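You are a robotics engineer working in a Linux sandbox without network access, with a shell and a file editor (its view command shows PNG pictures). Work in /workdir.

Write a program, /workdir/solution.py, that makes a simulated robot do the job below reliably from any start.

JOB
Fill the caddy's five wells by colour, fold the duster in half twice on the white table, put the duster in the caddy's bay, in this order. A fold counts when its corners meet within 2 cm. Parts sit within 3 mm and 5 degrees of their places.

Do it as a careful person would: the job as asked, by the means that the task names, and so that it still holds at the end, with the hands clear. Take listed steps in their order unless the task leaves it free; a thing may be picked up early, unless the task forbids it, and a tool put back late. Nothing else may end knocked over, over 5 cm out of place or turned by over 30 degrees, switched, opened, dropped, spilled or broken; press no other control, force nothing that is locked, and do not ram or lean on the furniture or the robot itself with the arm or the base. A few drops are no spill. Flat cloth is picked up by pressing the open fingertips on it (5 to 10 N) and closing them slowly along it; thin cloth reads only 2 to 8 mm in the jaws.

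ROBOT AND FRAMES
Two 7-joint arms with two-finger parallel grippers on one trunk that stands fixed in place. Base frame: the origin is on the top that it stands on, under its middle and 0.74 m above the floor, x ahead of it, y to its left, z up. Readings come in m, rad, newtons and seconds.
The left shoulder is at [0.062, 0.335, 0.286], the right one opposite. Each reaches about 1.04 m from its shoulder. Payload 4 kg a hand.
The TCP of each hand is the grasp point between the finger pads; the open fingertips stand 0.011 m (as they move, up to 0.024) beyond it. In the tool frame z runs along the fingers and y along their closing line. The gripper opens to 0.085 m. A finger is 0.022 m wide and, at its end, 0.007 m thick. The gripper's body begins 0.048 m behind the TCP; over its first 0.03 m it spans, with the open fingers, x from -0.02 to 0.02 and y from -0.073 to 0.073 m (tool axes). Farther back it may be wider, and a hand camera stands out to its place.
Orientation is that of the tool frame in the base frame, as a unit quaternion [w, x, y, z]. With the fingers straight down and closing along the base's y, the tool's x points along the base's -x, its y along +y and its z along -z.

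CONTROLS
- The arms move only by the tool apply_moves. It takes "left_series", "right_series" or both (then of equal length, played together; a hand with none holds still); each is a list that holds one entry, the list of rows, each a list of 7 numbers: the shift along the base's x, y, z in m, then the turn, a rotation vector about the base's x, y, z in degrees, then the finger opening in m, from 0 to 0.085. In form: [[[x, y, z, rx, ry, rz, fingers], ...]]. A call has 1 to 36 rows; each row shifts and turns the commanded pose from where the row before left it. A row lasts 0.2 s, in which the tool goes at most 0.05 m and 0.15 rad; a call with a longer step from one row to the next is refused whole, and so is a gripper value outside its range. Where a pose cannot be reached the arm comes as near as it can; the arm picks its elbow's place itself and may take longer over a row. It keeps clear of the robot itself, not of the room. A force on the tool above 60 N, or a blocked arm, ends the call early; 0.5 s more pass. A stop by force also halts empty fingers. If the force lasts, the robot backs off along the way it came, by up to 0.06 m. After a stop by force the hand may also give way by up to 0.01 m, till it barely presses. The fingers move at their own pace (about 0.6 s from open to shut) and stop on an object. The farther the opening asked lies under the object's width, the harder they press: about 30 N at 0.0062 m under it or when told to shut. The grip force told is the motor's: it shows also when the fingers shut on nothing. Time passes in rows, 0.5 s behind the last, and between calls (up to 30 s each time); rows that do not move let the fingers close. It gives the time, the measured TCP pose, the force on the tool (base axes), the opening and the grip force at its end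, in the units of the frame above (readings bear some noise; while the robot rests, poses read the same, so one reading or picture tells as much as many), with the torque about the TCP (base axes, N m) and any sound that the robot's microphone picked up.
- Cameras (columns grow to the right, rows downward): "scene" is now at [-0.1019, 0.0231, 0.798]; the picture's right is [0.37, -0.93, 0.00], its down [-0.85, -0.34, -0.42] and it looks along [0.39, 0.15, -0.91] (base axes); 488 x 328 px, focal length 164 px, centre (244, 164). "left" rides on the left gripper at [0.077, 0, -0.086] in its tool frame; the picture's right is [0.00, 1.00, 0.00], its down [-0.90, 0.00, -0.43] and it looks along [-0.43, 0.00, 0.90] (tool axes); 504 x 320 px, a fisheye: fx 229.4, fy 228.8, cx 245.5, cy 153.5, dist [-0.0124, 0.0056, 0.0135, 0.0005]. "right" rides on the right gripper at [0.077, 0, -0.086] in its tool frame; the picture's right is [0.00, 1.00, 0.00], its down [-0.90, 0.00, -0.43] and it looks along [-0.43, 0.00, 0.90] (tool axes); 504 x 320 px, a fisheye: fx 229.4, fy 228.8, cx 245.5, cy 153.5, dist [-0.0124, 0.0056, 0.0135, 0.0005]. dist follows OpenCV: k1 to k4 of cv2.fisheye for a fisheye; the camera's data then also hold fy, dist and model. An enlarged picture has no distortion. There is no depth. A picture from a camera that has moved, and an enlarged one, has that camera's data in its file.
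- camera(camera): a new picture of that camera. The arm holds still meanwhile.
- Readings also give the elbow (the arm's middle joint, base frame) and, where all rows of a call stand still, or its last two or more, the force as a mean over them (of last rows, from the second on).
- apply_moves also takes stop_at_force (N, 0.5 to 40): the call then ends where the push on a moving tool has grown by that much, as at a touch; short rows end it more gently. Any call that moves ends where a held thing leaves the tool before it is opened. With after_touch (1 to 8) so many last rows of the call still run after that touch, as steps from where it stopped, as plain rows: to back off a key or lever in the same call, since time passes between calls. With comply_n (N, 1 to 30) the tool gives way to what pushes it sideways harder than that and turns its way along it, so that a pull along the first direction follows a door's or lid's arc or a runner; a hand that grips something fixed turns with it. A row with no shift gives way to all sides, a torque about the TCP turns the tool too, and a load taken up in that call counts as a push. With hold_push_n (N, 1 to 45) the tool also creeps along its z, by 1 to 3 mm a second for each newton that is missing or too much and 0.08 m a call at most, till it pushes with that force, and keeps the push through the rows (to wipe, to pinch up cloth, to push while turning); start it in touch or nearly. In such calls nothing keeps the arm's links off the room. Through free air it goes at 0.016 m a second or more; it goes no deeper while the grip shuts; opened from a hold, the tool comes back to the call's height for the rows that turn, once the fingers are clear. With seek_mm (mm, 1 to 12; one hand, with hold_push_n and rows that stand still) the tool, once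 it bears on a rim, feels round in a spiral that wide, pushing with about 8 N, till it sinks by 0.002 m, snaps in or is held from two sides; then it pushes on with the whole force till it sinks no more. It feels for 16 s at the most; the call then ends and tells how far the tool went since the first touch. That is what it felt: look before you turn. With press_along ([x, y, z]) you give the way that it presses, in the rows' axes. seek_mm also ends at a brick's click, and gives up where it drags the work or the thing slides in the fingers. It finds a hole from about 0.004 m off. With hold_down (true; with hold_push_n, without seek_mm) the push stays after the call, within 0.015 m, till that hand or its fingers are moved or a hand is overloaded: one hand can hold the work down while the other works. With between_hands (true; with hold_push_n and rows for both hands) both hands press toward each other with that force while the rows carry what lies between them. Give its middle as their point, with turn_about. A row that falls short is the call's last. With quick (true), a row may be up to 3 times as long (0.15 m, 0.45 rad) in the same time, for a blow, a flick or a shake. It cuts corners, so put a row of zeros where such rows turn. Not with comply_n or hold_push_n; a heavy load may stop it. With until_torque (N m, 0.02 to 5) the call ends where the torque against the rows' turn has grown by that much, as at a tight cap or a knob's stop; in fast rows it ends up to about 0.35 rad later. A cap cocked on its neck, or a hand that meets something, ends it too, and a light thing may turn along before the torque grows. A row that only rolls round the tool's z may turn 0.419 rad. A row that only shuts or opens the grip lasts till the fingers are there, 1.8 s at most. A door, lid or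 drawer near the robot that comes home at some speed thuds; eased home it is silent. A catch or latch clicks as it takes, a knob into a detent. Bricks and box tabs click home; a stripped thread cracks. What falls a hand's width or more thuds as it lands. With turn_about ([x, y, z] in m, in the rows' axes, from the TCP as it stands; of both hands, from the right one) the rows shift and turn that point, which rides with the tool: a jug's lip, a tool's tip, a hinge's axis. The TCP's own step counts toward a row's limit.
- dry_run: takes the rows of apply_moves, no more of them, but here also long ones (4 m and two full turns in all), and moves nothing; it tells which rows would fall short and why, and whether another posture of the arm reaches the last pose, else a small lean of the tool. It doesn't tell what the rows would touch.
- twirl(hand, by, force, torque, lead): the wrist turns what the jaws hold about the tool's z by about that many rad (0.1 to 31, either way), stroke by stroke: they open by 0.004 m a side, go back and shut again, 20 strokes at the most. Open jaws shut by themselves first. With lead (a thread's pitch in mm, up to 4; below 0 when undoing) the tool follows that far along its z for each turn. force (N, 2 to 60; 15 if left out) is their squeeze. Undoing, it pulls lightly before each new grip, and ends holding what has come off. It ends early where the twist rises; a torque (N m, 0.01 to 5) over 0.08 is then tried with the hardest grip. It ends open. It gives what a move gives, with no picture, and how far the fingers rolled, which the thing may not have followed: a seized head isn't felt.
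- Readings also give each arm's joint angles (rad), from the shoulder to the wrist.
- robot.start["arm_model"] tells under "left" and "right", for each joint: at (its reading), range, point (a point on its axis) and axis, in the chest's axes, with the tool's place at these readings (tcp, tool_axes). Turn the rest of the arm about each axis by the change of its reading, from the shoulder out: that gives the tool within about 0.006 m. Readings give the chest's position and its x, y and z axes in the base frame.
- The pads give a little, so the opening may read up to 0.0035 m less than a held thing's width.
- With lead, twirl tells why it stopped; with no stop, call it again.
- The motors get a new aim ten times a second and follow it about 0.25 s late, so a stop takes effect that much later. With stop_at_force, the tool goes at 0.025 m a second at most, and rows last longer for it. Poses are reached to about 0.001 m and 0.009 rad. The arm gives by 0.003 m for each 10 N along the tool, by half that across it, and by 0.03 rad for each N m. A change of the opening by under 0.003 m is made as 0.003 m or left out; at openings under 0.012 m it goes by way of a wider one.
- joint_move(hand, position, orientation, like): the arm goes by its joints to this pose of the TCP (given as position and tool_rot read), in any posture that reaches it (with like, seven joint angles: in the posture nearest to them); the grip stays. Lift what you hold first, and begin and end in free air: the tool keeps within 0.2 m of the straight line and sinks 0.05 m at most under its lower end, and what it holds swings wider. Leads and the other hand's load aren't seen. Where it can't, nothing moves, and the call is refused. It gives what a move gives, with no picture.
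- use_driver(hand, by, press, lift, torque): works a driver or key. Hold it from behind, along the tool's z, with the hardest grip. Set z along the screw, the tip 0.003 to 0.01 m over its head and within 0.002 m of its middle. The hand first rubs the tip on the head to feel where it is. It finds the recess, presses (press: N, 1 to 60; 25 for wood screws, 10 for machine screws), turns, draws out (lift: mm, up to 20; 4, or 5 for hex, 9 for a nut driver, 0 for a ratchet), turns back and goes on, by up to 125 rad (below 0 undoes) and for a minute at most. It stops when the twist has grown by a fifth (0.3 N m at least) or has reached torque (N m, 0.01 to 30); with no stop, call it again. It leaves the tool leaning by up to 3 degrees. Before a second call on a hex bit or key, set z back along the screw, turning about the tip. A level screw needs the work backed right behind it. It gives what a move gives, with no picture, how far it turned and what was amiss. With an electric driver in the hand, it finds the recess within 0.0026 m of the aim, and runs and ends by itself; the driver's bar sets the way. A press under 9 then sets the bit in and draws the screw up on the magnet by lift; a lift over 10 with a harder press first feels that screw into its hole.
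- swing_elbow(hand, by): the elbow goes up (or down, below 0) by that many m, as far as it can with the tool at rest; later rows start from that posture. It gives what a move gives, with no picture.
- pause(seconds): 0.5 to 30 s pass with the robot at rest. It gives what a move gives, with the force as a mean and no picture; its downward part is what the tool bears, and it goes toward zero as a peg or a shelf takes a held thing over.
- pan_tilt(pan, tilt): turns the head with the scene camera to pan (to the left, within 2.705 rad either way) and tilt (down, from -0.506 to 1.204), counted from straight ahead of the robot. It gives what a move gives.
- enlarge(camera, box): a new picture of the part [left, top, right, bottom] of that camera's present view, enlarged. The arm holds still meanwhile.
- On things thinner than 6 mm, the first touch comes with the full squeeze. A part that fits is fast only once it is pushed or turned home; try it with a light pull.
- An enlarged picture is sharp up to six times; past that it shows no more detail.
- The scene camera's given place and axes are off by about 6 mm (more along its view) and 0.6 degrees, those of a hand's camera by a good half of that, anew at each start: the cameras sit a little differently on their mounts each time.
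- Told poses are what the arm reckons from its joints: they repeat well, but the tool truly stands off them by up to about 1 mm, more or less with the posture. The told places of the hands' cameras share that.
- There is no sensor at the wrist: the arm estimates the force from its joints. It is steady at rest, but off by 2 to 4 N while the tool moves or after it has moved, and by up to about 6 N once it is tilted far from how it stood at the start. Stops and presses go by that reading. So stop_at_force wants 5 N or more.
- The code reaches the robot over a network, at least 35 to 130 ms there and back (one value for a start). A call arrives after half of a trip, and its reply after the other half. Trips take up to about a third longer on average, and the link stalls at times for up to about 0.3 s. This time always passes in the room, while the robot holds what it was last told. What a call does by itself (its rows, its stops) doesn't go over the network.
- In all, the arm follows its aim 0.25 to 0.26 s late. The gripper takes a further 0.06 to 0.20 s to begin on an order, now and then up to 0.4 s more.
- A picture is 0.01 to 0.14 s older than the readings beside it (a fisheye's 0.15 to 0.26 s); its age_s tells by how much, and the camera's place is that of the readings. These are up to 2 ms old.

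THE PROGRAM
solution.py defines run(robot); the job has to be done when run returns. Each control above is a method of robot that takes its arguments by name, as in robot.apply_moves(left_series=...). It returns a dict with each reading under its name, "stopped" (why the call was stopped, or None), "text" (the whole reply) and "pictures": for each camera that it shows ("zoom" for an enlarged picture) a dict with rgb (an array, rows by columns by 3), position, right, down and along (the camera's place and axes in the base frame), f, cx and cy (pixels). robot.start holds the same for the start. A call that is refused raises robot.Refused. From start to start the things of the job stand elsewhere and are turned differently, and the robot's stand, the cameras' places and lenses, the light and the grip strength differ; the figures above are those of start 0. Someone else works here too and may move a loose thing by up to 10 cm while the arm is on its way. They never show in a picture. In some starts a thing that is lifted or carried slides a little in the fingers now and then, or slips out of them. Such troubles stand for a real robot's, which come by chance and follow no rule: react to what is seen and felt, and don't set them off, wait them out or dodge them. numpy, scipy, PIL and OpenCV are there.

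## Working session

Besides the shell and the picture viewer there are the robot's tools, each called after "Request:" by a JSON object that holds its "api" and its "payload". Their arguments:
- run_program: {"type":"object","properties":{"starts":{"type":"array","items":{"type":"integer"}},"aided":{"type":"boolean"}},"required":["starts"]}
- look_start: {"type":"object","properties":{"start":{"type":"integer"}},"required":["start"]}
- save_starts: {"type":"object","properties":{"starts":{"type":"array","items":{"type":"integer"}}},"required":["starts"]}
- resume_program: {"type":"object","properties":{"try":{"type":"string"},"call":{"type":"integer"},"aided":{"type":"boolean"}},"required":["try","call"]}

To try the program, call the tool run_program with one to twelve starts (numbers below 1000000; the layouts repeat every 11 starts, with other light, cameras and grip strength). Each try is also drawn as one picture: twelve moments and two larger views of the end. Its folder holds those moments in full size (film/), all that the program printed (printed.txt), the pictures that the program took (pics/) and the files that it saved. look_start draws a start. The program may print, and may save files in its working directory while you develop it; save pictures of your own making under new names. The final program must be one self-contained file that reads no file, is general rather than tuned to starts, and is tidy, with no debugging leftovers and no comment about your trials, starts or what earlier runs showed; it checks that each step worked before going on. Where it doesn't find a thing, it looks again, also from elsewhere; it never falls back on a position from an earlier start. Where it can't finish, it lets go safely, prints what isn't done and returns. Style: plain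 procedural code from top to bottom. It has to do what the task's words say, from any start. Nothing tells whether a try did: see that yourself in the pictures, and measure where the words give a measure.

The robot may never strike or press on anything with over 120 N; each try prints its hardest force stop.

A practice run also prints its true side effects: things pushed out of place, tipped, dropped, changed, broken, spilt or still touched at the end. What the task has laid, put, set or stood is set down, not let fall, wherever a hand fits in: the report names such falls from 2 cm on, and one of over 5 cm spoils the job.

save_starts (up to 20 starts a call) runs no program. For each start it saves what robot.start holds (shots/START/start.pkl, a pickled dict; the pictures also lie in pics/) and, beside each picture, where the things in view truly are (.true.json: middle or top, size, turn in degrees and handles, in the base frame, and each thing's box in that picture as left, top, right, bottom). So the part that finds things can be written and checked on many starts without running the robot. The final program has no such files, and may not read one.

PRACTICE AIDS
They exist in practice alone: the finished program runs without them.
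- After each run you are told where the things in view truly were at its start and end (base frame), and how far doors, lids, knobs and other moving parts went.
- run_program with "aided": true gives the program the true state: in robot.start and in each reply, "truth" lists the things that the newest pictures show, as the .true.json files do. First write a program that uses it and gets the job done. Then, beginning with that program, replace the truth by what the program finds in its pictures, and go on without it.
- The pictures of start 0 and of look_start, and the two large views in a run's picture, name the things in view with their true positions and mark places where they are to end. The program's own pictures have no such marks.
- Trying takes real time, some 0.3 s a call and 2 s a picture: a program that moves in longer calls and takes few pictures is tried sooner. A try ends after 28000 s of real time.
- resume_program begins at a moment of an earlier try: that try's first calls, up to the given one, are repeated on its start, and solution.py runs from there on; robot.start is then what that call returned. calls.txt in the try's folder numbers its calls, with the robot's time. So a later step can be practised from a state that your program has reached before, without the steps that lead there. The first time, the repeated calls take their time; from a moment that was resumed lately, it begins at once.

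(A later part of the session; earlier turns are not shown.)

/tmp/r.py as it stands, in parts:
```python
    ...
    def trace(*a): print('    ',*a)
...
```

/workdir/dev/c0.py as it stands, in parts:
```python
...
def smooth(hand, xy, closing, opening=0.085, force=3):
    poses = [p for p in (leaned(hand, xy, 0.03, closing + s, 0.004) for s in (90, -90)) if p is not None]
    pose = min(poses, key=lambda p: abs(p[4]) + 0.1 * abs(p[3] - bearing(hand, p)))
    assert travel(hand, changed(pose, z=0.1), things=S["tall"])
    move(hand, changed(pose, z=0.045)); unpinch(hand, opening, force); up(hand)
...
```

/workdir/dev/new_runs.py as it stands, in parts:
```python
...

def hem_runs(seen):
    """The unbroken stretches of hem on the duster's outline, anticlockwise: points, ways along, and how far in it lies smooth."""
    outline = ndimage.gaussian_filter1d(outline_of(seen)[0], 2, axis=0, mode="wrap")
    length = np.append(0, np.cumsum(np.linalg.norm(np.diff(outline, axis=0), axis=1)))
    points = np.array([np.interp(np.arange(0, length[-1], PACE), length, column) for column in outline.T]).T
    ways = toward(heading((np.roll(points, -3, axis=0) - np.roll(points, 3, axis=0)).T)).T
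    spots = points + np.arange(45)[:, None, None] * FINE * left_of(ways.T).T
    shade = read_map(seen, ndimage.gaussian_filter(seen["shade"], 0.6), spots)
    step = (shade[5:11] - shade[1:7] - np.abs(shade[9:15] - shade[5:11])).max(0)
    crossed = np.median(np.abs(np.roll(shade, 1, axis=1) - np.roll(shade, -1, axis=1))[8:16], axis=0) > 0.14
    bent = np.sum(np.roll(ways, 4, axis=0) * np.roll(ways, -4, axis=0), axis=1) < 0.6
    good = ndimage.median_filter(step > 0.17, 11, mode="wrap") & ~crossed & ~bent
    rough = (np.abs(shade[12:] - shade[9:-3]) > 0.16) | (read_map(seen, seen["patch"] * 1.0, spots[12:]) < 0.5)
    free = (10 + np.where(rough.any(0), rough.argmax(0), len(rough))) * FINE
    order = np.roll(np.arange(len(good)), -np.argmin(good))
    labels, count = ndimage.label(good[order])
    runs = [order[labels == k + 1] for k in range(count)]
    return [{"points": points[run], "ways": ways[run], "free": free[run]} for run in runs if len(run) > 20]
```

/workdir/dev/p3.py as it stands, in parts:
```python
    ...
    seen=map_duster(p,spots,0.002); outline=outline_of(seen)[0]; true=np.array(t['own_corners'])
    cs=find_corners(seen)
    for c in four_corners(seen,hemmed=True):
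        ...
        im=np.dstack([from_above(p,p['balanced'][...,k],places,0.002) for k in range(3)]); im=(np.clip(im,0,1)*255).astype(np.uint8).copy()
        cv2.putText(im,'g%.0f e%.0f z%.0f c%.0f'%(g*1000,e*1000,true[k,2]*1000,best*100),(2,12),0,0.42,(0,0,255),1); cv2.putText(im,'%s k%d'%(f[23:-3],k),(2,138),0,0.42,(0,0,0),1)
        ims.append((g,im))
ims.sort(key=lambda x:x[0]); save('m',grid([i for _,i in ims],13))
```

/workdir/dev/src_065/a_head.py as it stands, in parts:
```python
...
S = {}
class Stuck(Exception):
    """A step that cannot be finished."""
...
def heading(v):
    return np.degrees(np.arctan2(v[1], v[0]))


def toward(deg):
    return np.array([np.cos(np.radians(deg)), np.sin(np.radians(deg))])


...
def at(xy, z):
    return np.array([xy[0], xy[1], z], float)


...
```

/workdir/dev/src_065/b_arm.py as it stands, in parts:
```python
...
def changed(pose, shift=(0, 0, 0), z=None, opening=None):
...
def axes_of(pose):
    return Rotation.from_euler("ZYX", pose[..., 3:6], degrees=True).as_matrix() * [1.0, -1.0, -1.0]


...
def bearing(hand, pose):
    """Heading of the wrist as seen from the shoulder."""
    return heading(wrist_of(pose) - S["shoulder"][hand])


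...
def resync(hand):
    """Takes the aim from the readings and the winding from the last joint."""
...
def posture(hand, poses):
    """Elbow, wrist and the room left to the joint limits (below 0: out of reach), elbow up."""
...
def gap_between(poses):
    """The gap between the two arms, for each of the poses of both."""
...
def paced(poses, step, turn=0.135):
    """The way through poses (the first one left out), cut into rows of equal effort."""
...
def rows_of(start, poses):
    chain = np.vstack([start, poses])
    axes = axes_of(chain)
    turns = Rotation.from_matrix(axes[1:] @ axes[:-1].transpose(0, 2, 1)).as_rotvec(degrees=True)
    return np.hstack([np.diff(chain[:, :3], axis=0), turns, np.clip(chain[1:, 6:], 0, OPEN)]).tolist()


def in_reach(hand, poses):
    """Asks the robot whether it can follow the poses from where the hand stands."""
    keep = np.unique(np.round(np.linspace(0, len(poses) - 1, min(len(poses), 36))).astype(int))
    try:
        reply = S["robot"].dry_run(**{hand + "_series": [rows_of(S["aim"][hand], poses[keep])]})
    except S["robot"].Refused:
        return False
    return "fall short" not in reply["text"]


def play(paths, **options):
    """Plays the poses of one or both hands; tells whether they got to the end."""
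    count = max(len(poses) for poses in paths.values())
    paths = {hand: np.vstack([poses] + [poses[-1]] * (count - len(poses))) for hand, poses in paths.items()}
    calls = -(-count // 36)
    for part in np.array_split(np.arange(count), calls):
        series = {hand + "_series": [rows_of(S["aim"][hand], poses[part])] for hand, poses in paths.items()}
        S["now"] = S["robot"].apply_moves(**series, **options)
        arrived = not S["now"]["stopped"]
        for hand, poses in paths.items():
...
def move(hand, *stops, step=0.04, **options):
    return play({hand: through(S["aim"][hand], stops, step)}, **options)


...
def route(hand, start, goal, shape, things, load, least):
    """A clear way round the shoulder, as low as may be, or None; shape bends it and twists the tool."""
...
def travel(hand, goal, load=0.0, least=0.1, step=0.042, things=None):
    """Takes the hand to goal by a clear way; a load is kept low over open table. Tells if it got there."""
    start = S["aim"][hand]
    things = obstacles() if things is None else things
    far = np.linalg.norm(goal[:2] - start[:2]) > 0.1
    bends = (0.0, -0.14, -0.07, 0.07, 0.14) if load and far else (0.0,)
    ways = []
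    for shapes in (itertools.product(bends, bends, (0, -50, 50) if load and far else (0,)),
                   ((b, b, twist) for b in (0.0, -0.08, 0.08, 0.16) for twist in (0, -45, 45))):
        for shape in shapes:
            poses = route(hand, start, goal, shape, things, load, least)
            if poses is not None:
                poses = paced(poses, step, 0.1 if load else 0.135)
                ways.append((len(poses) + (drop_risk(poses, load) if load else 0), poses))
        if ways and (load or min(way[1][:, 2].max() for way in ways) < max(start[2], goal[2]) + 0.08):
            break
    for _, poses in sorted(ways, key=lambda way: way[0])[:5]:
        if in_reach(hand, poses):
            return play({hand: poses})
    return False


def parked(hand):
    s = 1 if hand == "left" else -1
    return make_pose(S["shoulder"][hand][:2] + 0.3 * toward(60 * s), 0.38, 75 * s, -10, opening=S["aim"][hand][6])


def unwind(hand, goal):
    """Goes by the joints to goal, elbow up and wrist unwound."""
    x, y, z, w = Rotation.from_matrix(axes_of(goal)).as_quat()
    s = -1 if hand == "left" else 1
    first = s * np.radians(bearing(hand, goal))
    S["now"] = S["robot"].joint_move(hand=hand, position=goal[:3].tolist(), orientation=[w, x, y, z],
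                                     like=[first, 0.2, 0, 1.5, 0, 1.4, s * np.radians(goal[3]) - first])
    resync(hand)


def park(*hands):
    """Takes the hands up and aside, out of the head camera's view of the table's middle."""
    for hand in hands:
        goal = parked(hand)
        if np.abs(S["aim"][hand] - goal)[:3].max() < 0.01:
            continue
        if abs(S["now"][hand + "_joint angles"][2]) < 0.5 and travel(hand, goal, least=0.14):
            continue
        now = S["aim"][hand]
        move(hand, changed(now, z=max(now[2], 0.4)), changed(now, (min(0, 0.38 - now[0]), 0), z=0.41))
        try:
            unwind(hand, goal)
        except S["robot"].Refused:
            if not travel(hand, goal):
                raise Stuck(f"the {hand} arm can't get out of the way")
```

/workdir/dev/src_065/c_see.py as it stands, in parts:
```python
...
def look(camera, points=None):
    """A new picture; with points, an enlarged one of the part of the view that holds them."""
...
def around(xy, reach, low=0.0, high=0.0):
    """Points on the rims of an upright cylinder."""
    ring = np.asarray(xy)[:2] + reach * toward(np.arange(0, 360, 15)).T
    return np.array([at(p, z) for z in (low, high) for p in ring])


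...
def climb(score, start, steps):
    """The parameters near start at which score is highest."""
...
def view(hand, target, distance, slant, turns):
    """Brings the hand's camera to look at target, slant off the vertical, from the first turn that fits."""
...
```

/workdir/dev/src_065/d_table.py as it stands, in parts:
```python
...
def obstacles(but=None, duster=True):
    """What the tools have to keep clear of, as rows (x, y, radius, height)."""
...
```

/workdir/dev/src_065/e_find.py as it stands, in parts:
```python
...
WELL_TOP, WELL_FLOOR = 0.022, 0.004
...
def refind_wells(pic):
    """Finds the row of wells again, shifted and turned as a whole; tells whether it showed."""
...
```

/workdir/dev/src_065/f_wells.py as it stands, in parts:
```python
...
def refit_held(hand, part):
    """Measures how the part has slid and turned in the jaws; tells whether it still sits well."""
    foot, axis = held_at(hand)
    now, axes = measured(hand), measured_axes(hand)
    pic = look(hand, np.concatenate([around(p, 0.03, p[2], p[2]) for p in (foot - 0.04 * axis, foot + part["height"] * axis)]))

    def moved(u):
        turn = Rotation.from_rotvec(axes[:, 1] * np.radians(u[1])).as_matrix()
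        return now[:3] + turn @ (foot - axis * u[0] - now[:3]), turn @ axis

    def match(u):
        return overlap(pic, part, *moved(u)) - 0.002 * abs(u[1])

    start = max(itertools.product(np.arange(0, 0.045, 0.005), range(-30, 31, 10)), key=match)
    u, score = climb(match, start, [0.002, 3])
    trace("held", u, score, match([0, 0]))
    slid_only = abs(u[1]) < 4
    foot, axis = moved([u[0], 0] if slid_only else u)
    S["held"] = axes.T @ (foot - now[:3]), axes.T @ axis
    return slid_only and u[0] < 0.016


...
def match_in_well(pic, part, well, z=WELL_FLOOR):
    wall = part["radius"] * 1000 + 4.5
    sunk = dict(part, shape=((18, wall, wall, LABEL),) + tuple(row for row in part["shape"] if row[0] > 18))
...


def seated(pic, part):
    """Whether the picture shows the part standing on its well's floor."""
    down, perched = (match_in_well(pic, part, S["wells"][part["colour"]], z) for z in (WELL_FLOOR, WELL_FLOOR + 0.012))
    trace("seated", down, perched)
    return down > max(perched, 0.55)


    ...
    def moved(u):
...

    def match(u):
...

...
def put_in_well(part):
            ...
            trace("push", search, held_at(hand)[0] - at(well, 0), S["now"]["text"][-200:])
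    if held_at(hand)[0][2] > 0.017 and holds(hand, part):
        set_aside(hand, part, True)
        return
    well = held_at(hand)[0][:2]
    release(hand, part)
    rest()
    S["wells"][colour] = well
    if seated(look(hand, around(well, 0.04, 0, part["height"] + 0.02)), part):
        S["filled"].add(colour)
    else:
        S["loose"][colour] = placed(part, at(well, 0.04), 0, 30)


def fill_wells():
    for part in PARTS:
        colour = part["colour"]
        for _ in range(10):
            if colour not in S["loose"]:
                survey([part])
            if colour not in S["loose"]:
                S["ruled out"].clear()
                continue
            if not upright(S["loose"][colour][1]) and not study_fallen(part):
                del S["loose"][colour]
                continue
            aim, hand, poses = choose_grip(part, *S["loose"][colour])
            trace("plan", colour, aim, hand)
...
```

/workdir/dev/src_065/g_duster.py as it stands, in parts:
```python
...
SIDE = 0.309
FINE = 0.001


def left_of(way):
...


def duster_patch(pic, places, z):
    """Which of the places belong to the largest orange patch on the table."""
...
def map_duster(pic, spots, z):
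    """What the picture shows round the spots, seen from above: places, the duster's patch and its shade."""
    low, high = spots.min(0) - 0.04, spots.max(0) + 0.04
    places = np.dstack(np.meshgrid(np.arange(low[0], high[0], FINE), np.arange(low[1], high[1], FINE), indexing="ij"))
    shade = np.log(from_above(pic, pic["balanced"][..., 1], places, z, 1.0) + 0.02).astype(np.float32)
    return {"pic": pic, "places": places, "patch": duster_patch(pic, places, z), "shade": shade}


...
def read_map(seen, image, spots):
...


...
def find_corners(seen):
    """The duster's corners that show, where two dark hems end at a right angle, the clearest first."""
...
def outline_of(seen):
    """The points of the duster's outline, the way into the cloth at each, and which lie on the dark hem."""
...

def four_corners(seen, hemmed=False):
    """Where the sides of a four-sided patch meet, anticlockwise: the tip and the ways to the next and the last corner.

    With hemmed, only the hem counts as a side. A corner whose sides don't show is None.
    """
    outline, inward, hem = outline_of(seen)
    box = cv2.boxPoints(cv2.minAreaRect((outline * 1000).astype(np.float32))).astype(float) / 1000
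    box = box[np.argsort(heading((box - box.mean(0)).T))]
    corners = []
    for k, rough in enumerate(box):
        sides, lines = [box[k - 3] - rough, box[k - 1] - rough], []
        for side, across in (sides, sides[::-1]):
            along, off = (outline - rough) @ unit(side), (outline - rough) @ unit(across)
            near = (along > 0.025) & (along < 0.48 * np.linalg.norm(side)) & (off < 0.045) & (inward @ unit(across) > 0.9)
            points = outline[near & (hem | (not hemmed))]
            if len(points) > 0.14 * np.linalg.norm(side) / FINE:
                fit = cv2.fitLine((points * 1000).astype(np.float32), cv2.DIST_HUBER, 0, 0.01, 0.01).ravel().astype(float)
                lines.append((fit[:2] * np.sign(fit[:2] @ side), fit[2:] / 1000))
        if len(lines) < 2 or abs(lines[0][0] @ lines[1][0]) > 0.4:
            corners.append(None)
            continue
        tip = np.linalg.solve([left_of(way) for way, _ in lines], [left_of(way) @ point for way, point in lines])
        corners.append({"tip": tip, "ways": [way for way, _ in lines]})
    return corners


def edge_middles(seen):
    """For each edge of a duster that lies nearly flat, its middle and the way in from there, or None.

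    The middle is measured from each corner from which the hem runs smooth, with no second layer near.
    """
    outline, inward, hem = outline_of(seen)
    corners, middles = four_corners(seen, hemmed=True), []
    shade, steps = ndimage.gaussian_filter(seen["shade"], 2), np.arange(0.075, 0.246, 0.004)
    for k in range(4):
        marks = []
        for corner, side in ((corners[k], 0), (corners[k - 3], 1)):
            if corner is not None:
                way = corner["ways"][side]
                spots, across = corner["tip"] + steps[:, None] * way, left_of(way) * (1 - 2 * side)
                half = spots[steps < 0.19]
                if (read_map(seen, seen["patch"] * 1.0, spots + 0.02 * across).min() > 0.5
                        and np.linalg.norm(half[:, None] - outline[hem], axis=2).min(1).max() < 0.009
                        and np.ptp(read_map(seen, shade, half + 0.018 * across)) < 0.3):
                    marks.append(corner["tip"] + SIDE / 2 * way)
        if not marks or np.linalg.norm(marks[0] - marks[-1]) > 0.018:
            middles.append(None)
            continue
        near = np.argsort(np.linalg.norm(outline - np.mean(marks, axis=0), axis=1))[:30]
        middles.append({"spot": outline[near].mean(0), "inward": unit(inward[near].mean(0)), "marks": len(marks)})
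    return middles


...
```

View /workdir/pics/m.png

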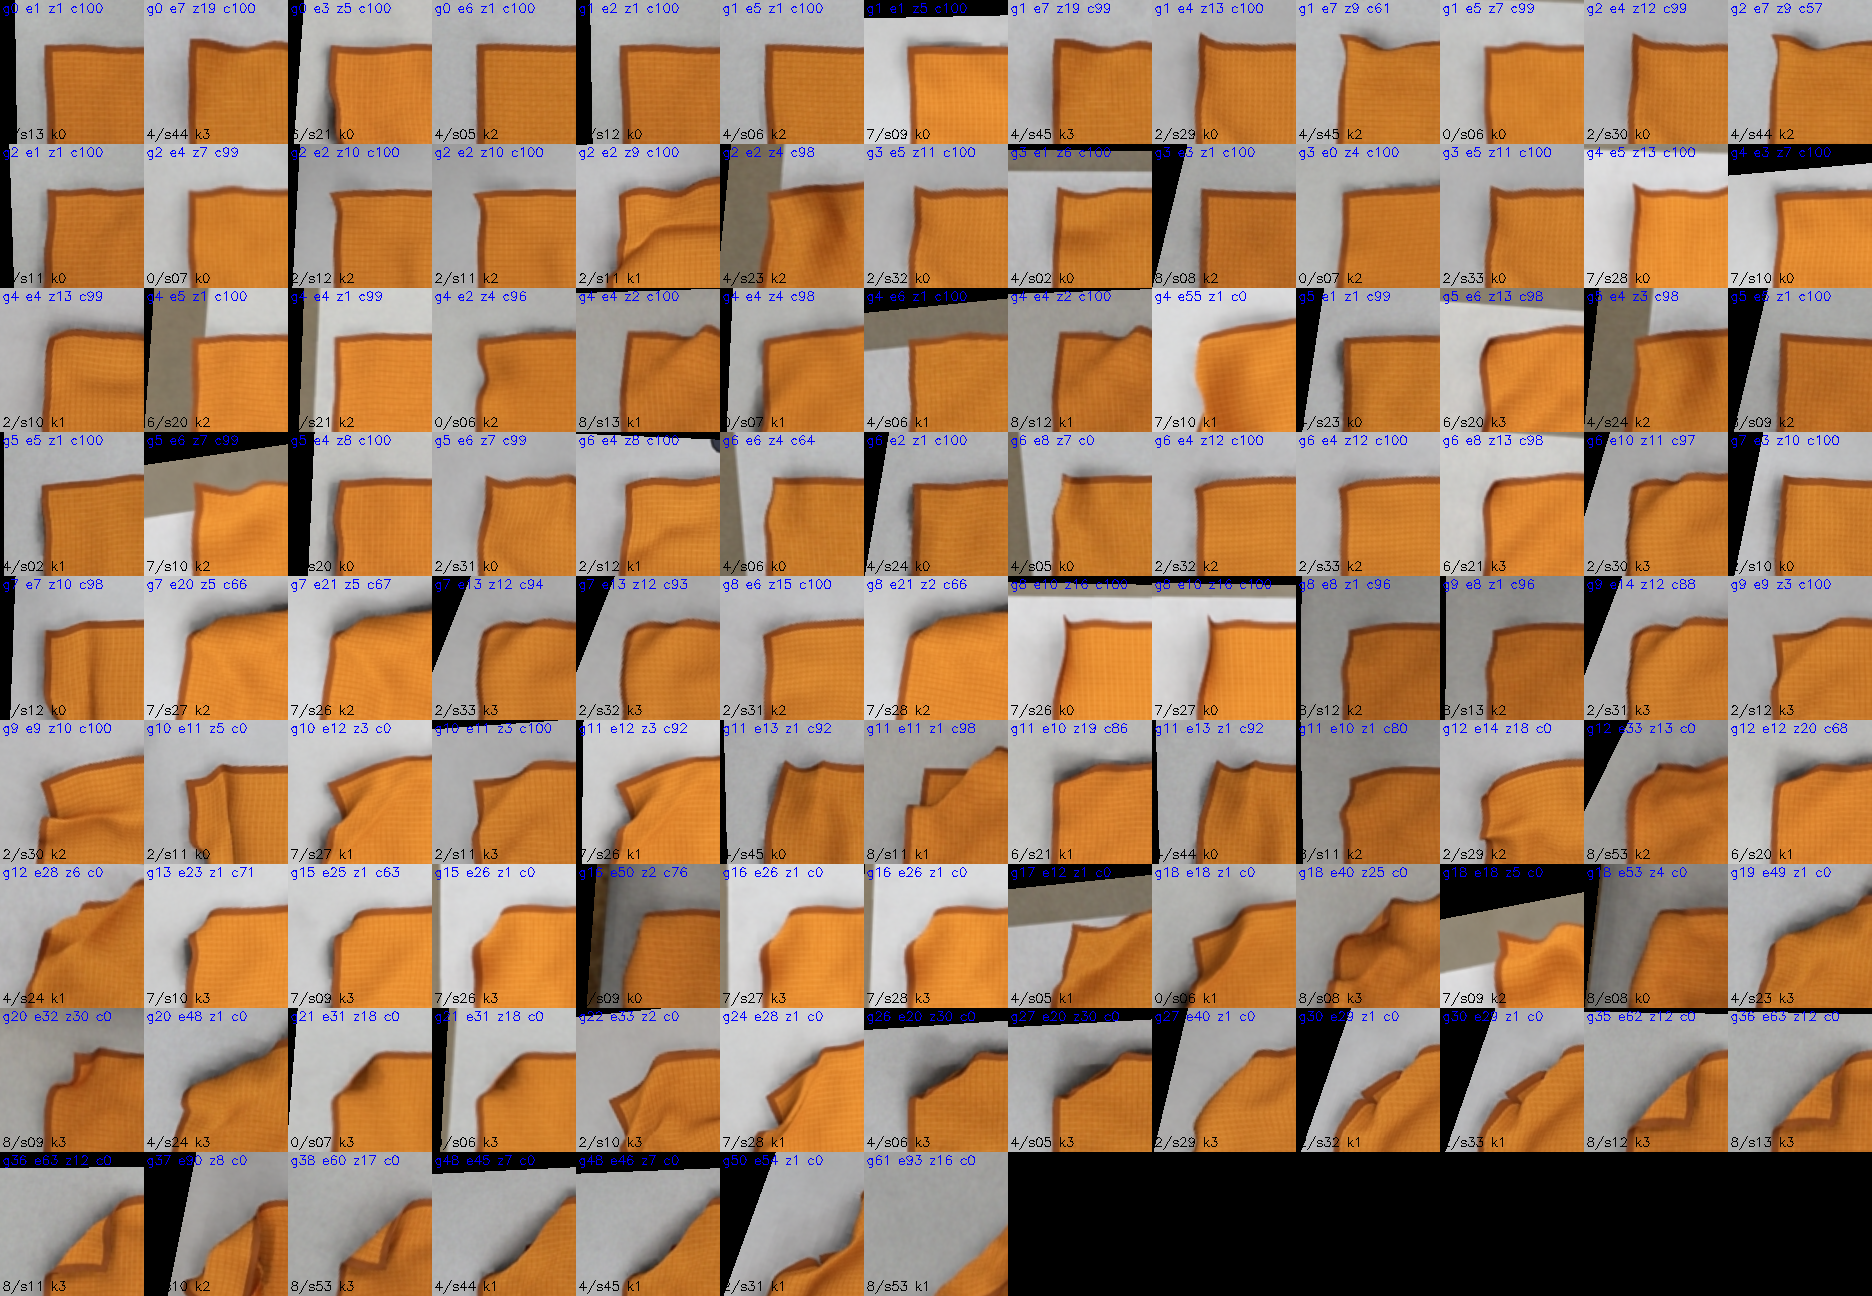

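```bash
cd /workdir && python3 - <<'EOF'
import re
def sub(path, old, new, count=1):
    s=open(path).read()
    assert s.count(old)>=1, (path, old[:60])
    open(path,'w').write(s.replace(old,new,count))

# ---- bottles
sub('src/f_wells.py','''    start = max(itertools.product(np.arange(0, 0.045, 0.005), range(-30, 31, 10)), key=match)
    u, score = climb(match, start, [0.002, 3])
    trace("held", u, score, match([0, 0]))
    slid_only = abs(u[1]) < 4
    foot, axis = moved([u[0], 0] if slid_only else u)
    S["held"] = axes.T @ (foot - now[:3]), axes.T @ axis
    return slid_only and u[0] < 0.016
''','''    slides = np.arange(0, 0.045, 0.005)
    u, score = climb(match, max(itertools.product(slides, range(-30, 31, 10)), key=match), [0.002, 3])
    v, straight = climb(lambda v: match([v[0], 0]), [max(slides, key=lambda slide: match([slide, 0]))], [0.002])
    trace("held", u, score, v, straight)
    if abs(u[1]) < 4 or score < straight + 0.08:
        u = [v[0], 0]
    foot, axis = moved(u)
    S["held"] = axes.T @ (foot - now[:3]), axes.T @ axis
    return u[1] == 0 and u[0] < 0.016
''')
sub('src/f_wells.py','''def seated(pic, part):
    """Whether the picture shows the part standing on its well's floor."""
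    down, perched = (match_in_well(pic, part, S["wells"][part["colour"]], z) for z in (WELL_FLOOR, WELL_FLOOR + 0.012))
    trace("seated", down, perched)
    return down > max(perched, 0.55)
''','''def seated(part):
    """Whether the near hand's camera shows the part standing on its well's floor."""
    well = S["wells"][part["colour"]]
    pic = look(S["near"], around(well, 0.04, 0, part["height"] + 0.02))
    down, perched = (match_in_well(pic, part, well, z) for z in (WELL_FLOOR, WELL_FLOOR + 0.012))
    trace("seated", down, perched)
    return down > max(perched, 0.55) or down > max(perched + 0.12, 0.45)


def found_in_well(part):
    """Looks from the side whether a part that is missing stands in its well."""
    if not view(S["near"], at(S["wells"][part["colour"]], 0.03), 0.25, 35, (0, 30, -30, 60, -60)):
        return False
    refind_wells(look(S["near"]))
    return seated(part)
''')
sub('src/f_wells.py','''    if seated(look(hand, around(well, 0.04, 0, part["height"] + 0.02)), part):
''','''    if seated(part):
''')
sub('src/f_wells.py','''        for _ in range(10):
            if colour not in S["loose"]:
''','''        for attempt in range(14):
            if attempt and colour not in S["loose"] and found_in_well(part):
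                S["filled"].add(colour)
                break
            if colour not in S["loose"]:
''')

# ---- arms
sub('src/b_arm.py','''def in_reach(hand, poses):
    """Asks the robot whether it can follow the poses from where the hand stands."""
    keep = np.unique(np.round(np.linspace(0, len(poses) - 1, min(len(poses), 36))).astype(int))
    try:
        reply = S["robot"].dry_run(**{hand + "_series": [rows_of(S["aim"][hand], poses[keep])]})
    except S["robot"].Refused:
        return False
    return "fall short" not in reply["text"]


def play(paths, **options):
    """Plays the poses of one or both hands; tells whether they got to the end."""
    count = max(len(poses) for poses in paths.values())
    paths = {hand: np.vstack([poses] + [poses[-1]] * (count - len(poses))) for hand, poses in paths.items()}
    calls = -(-count // 36)
    for part in np.array_split(np.arange(count), calls):
        series = {hand + "_series": [rows_of(S["aim"][hand], poses[part])] for hand, poses in paths.items()}
        S["now"] = S["robot"].apply_moves(**series, **options)
''','''def series_of(paths, rows):
    return {hand + "_series": [rows_of(S["aim"][hand], poses[rows])] for hand, poses in paths.items()}


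def padded(paths):
    """The paths made equally long by waiting at their ends, and that length."""
    count = max(len(poses) for poses in paths.values())
    return {hand: np.vstack([poses] + [poses[-1]] * (count - len(poses))) for hand, poses in paths.items()}, count


def in_reach(paths):
    """Asks the robot whether the hands can follow the paths from where they stand."""
    paths, count = padded(paths)
    try:
        reply = S["robot"].dry_run(**series_of(paths, np.round(np.linspace(0, count - 1, min(count, 36))).astype(int)))
    except S["robot"].Refused:
        return False
    return "fall short" not in reply["text"]


def play(paths, **options):
    """Plays the poses of one or both hands; tells whether they got to the end."""
    paths, count = padded(paths)
    for part in np.array_split(np.arange(count), -(-count // 36)):
        S["now"] = S["robot"].apply_moves(**series_of(paths, part), **options)
''')
sub('src/b_arm.py','''        if in_reach(hand, poses):
            return play({hand: poses})
    return False
''','''        if in_reach({hand: poses}):
            return play({hand: poses})
    return False


def travel_together(goals, least, things):
    """Takes the hands to their goals, at the same time where their ways allow it. Tells if they got there."""
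    ways = {hand: route(hand, S["aim"][hand], goal, (0, 0, 0), things, 0.0, least) for hand, goal in goals.items()}
    if len(ways) == 2 and all(poses is not None for poses in ways.values()):
        paths = padded({hand: paced(poses, 0.042) for hand, poses in ways.items()})[0]
        if gap_between(paths).min() > 0.008 and in_reach(paths):
            return play(paths)
    left_over = [hand for hand, goal in goals.items() if not travel(hand, goal, least=least, things=things)]
    return all(travel(hand, goals[hand], least=least, things=things) for hand in left_over)
''')
s=open('src/b_arm.py').read()
i=s.index('def park(*hands):')
s=s[:i]+'''def raise_elbow(hand):
    """Swings the elbow up again where it has wandered off to the side."""
    if np.linalg.norm(posture(hand, S["aim"][hand])[0][0] - S["now"][hand + "_elbow"]) > 0.06:
        trace("elbow", hand, posture(hand, S["aim"][hand])[0][0], S["now"][hand + "_elbow"])
        try:
            S["now"] = S["robot"].swing_elbow(hand=hand, by=0.3)
        except S["robot"].Refused:
            pass


def park(*hands):
    """Takes the hands up and aside, out of the head camera's view of the table's middle."""
    def away():
        return [hand for hand in hands if np.abs(S["aim"][hand] - parked(hand))[:3].max() > 0.01]

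    for hand in away():
        raise_elbow(hand)
    travel_together({hand: parked(hand) for hand in away()}, 0.14, obstacles())
    for hand in away():
        now = S["aim"][hand]
        trace("hard to park", hand, now)
        move(hand, changed(now, z=max(now[2], 0.4)), changed(now, (min(0, 0.38 - now[0]), 0), z=0.41))
        if not travel(hand, parked(hand)) and not unwind(hand):
            raise Stuck(f"the {hand} arm can't get out of the way")

'''
s=s.replace('''def unwind(hand, goal):
    """Goes by the joints to goal, elbow up and wrist unwound."""
    x, y, z, w = Rotation.from_matrix(axes_of(goal)).as_quat()
    s = -1 if hand == "left" else 1
    first = s * np.radians(bearing(hand, goal))
    S["now"] = S["robot"].joint_move(hand=hand, position=goal[:3].tolist(), orientation=[w, x, y, z],
                                     like=[first, 0.2, 0, 1.5, 0, 1.4, s * np.radians(goal[3]) - first])
    resync(hand)
''','''def unwind(hand):
    """Parks the arm by its joints, elbow up and wrist unwound; tells whether that could be done."""
    goal, s = parked(hand), -1 if hand == "left" else 1
    x, y, z, w = Rotation.from_matrix(axes_of(goal)).as_quat()
    first = s * np.radians(bearing(hand, goal))
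    try:
        S["now"] = S["robot"].joint_move(hand=hand, position=goal[:3].tolist(), orientation=[w, x, y, z],
                                         like=[first, 0.2, 0, 1.5, 0, 1.4, s * np.radians(goal[3]) - first])
    except S["robot"].Refused:
        return False
    resync(hand)
    return True
''')
open('src/b_arm.py','w').write(s)
sub('src/z_run.py','''            now = S["aim"][hand]
            move(hand, changed(now, z=0.39))
            park(hand)
''','''            now = S["aim"][hand]
            move(hand, changed(now, z=0.39))
            if abs(S["now"][hand + "_joint angles"][2]) > 0.5:
                move(hand, changed(now, (min(0, 0.38 - now[0]), 0), z=0.41))
                unwind(hand)
            park(hand)
''')

# ---- duster perception
sub('src/g_duster.py','''def four_corners(seen, hemmed=False):''','''def hem_runs(seen):
    """The unbroken stretches of hem on the duster's outline, anticlockwise: points, ways along, and how far in it lies smooth."""
    outline = ndimage.gaussian_filter1d(outline_of(seen)[0], 2, axis=0, mode="wrap")
    length = np.append(0, np.cumsum(np.linalg.norm(np.diff(outline, axis=0), axis=1)))
    points = np.array([np.interp(np.arange(0, length[-1], PACE), length, column) for column in outline.T]).T
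    ways = toward(heading((np.roll(points, -3, axis=0) - np.roll(points, 3, axis=0)).T)).T
    spots = points + np.arange(72)[:, None, None] * FINE * left_of(ways.T).T
    shade = read_map(seen, ndimage.gaussian_filter(seen["shade"], 0.6), spots)
    step = (shade[5:11] - shade[1:7] - np.abs(shade[9:15] - shade[5:11])).max(0)
    crossed = np.median(np.abs(np.roll(shade, 1, axis=1) - np.roll(shade, -1, axis=1))[8:16], axis=0) > 0.14
    bent = np.sum(np.roll(ways, 7, axis=0) * np.roll(ways, -7, axis=0), axis=1) < 0.62
    good = ndimage.median_filter(step > 0.17, 11, mode="wrap") & ~crossed & ~bent
    rough = (np.abs(shade[12:] - shade[9:-3]) > 0.16) | (read_map(seen, seen["patch"] * 1.0, spots[12:]) < 0.5)
    free = (10 + np.where(rough.any(0), rough.argmax(0), len(rough))) * FINE
    order = np.roll(np.arange(len(good)), -np.argmin(good))
    labels, count = ndimage.label(good[order])
    runs = [order[labels == k + 1] for k in range(count)]
    return [{"points": points[run], "ways": ways[run], "free": free[run]} for run in runs if len(run) > 20]


def four_corners(seen, hemmed=False):''')
sub('src/g_duster.py','''FINE = 0.001
''','''FINE = 0.001
PACE = 0.002  # from one point of a stretch of hem to the next
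''')
sub('src/g_duster.py','''def edge_middles(seen):''','''def judged(seen, tip, inward):
    """The corner that belongs at tip, with how it lies: flat, rough, or hidden under the cloth."""
    off = [(np.linalg.norm(corner["tip"] - tip), corner) for corner in seen["corners"]]
    outline, _, hem = outline_of(seen)
    apart = np.linalg.norm(outline - tip, axis=1)
    if any(distance < 0.012 and corner["clear"] > 0.9 and corner["inward"] @ inward > 0.9 for distance, corner in off):
        lies = "flat"
    elif any(distance < 0.09 and corner["clear"] > 0.8 for distance, corner in off) or hem[apart < apart.min() + 0.012].mean() > 0.8:
        lies = "rough"
    else:
        lies = "hidden"
    return {"tip": tip, "inward": inward, "lies": lies, "dark": hem[apart < apart.min() + 0.012].mean()}


def edge_middles(seen):''')
sub('src/g_duster.py','''    return {"pic": pic, "places": places, "patch": duster_patch(pic, places, z), "shade": shade}
''','''    seen = {"pic": pic, "places": places, "patch": duster_patch(pic, places, z), "shade": shade}
    return dict(seen, corners=find_corners(seen))
''')
EOF
sed -e 's/cs=find_corners(seen)/cs=seen["corners"]/' -e "s/cv2.putText(im,'%s k%d'%(f\[23:-3\],k),(2,138),0,0.42,(0,0,0),1)/j=judged(seen,c['tip'],inw); cv2.putText(im,'%s k%d %s %d'%(f[23:-3],k,j['lies'][0].upper(),j['dark']*100),(2,138),0,0.42,(255,255,255),1)/" -e "s/        ims.append((g,im))/        if j['lies']!='flat' or e>0.011: ims.append(((j['lies'],g),im))/" dev/p3.py > dev/p4.py; python3 dev/p4.py >/dev/null
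```

```text
(no output)
```

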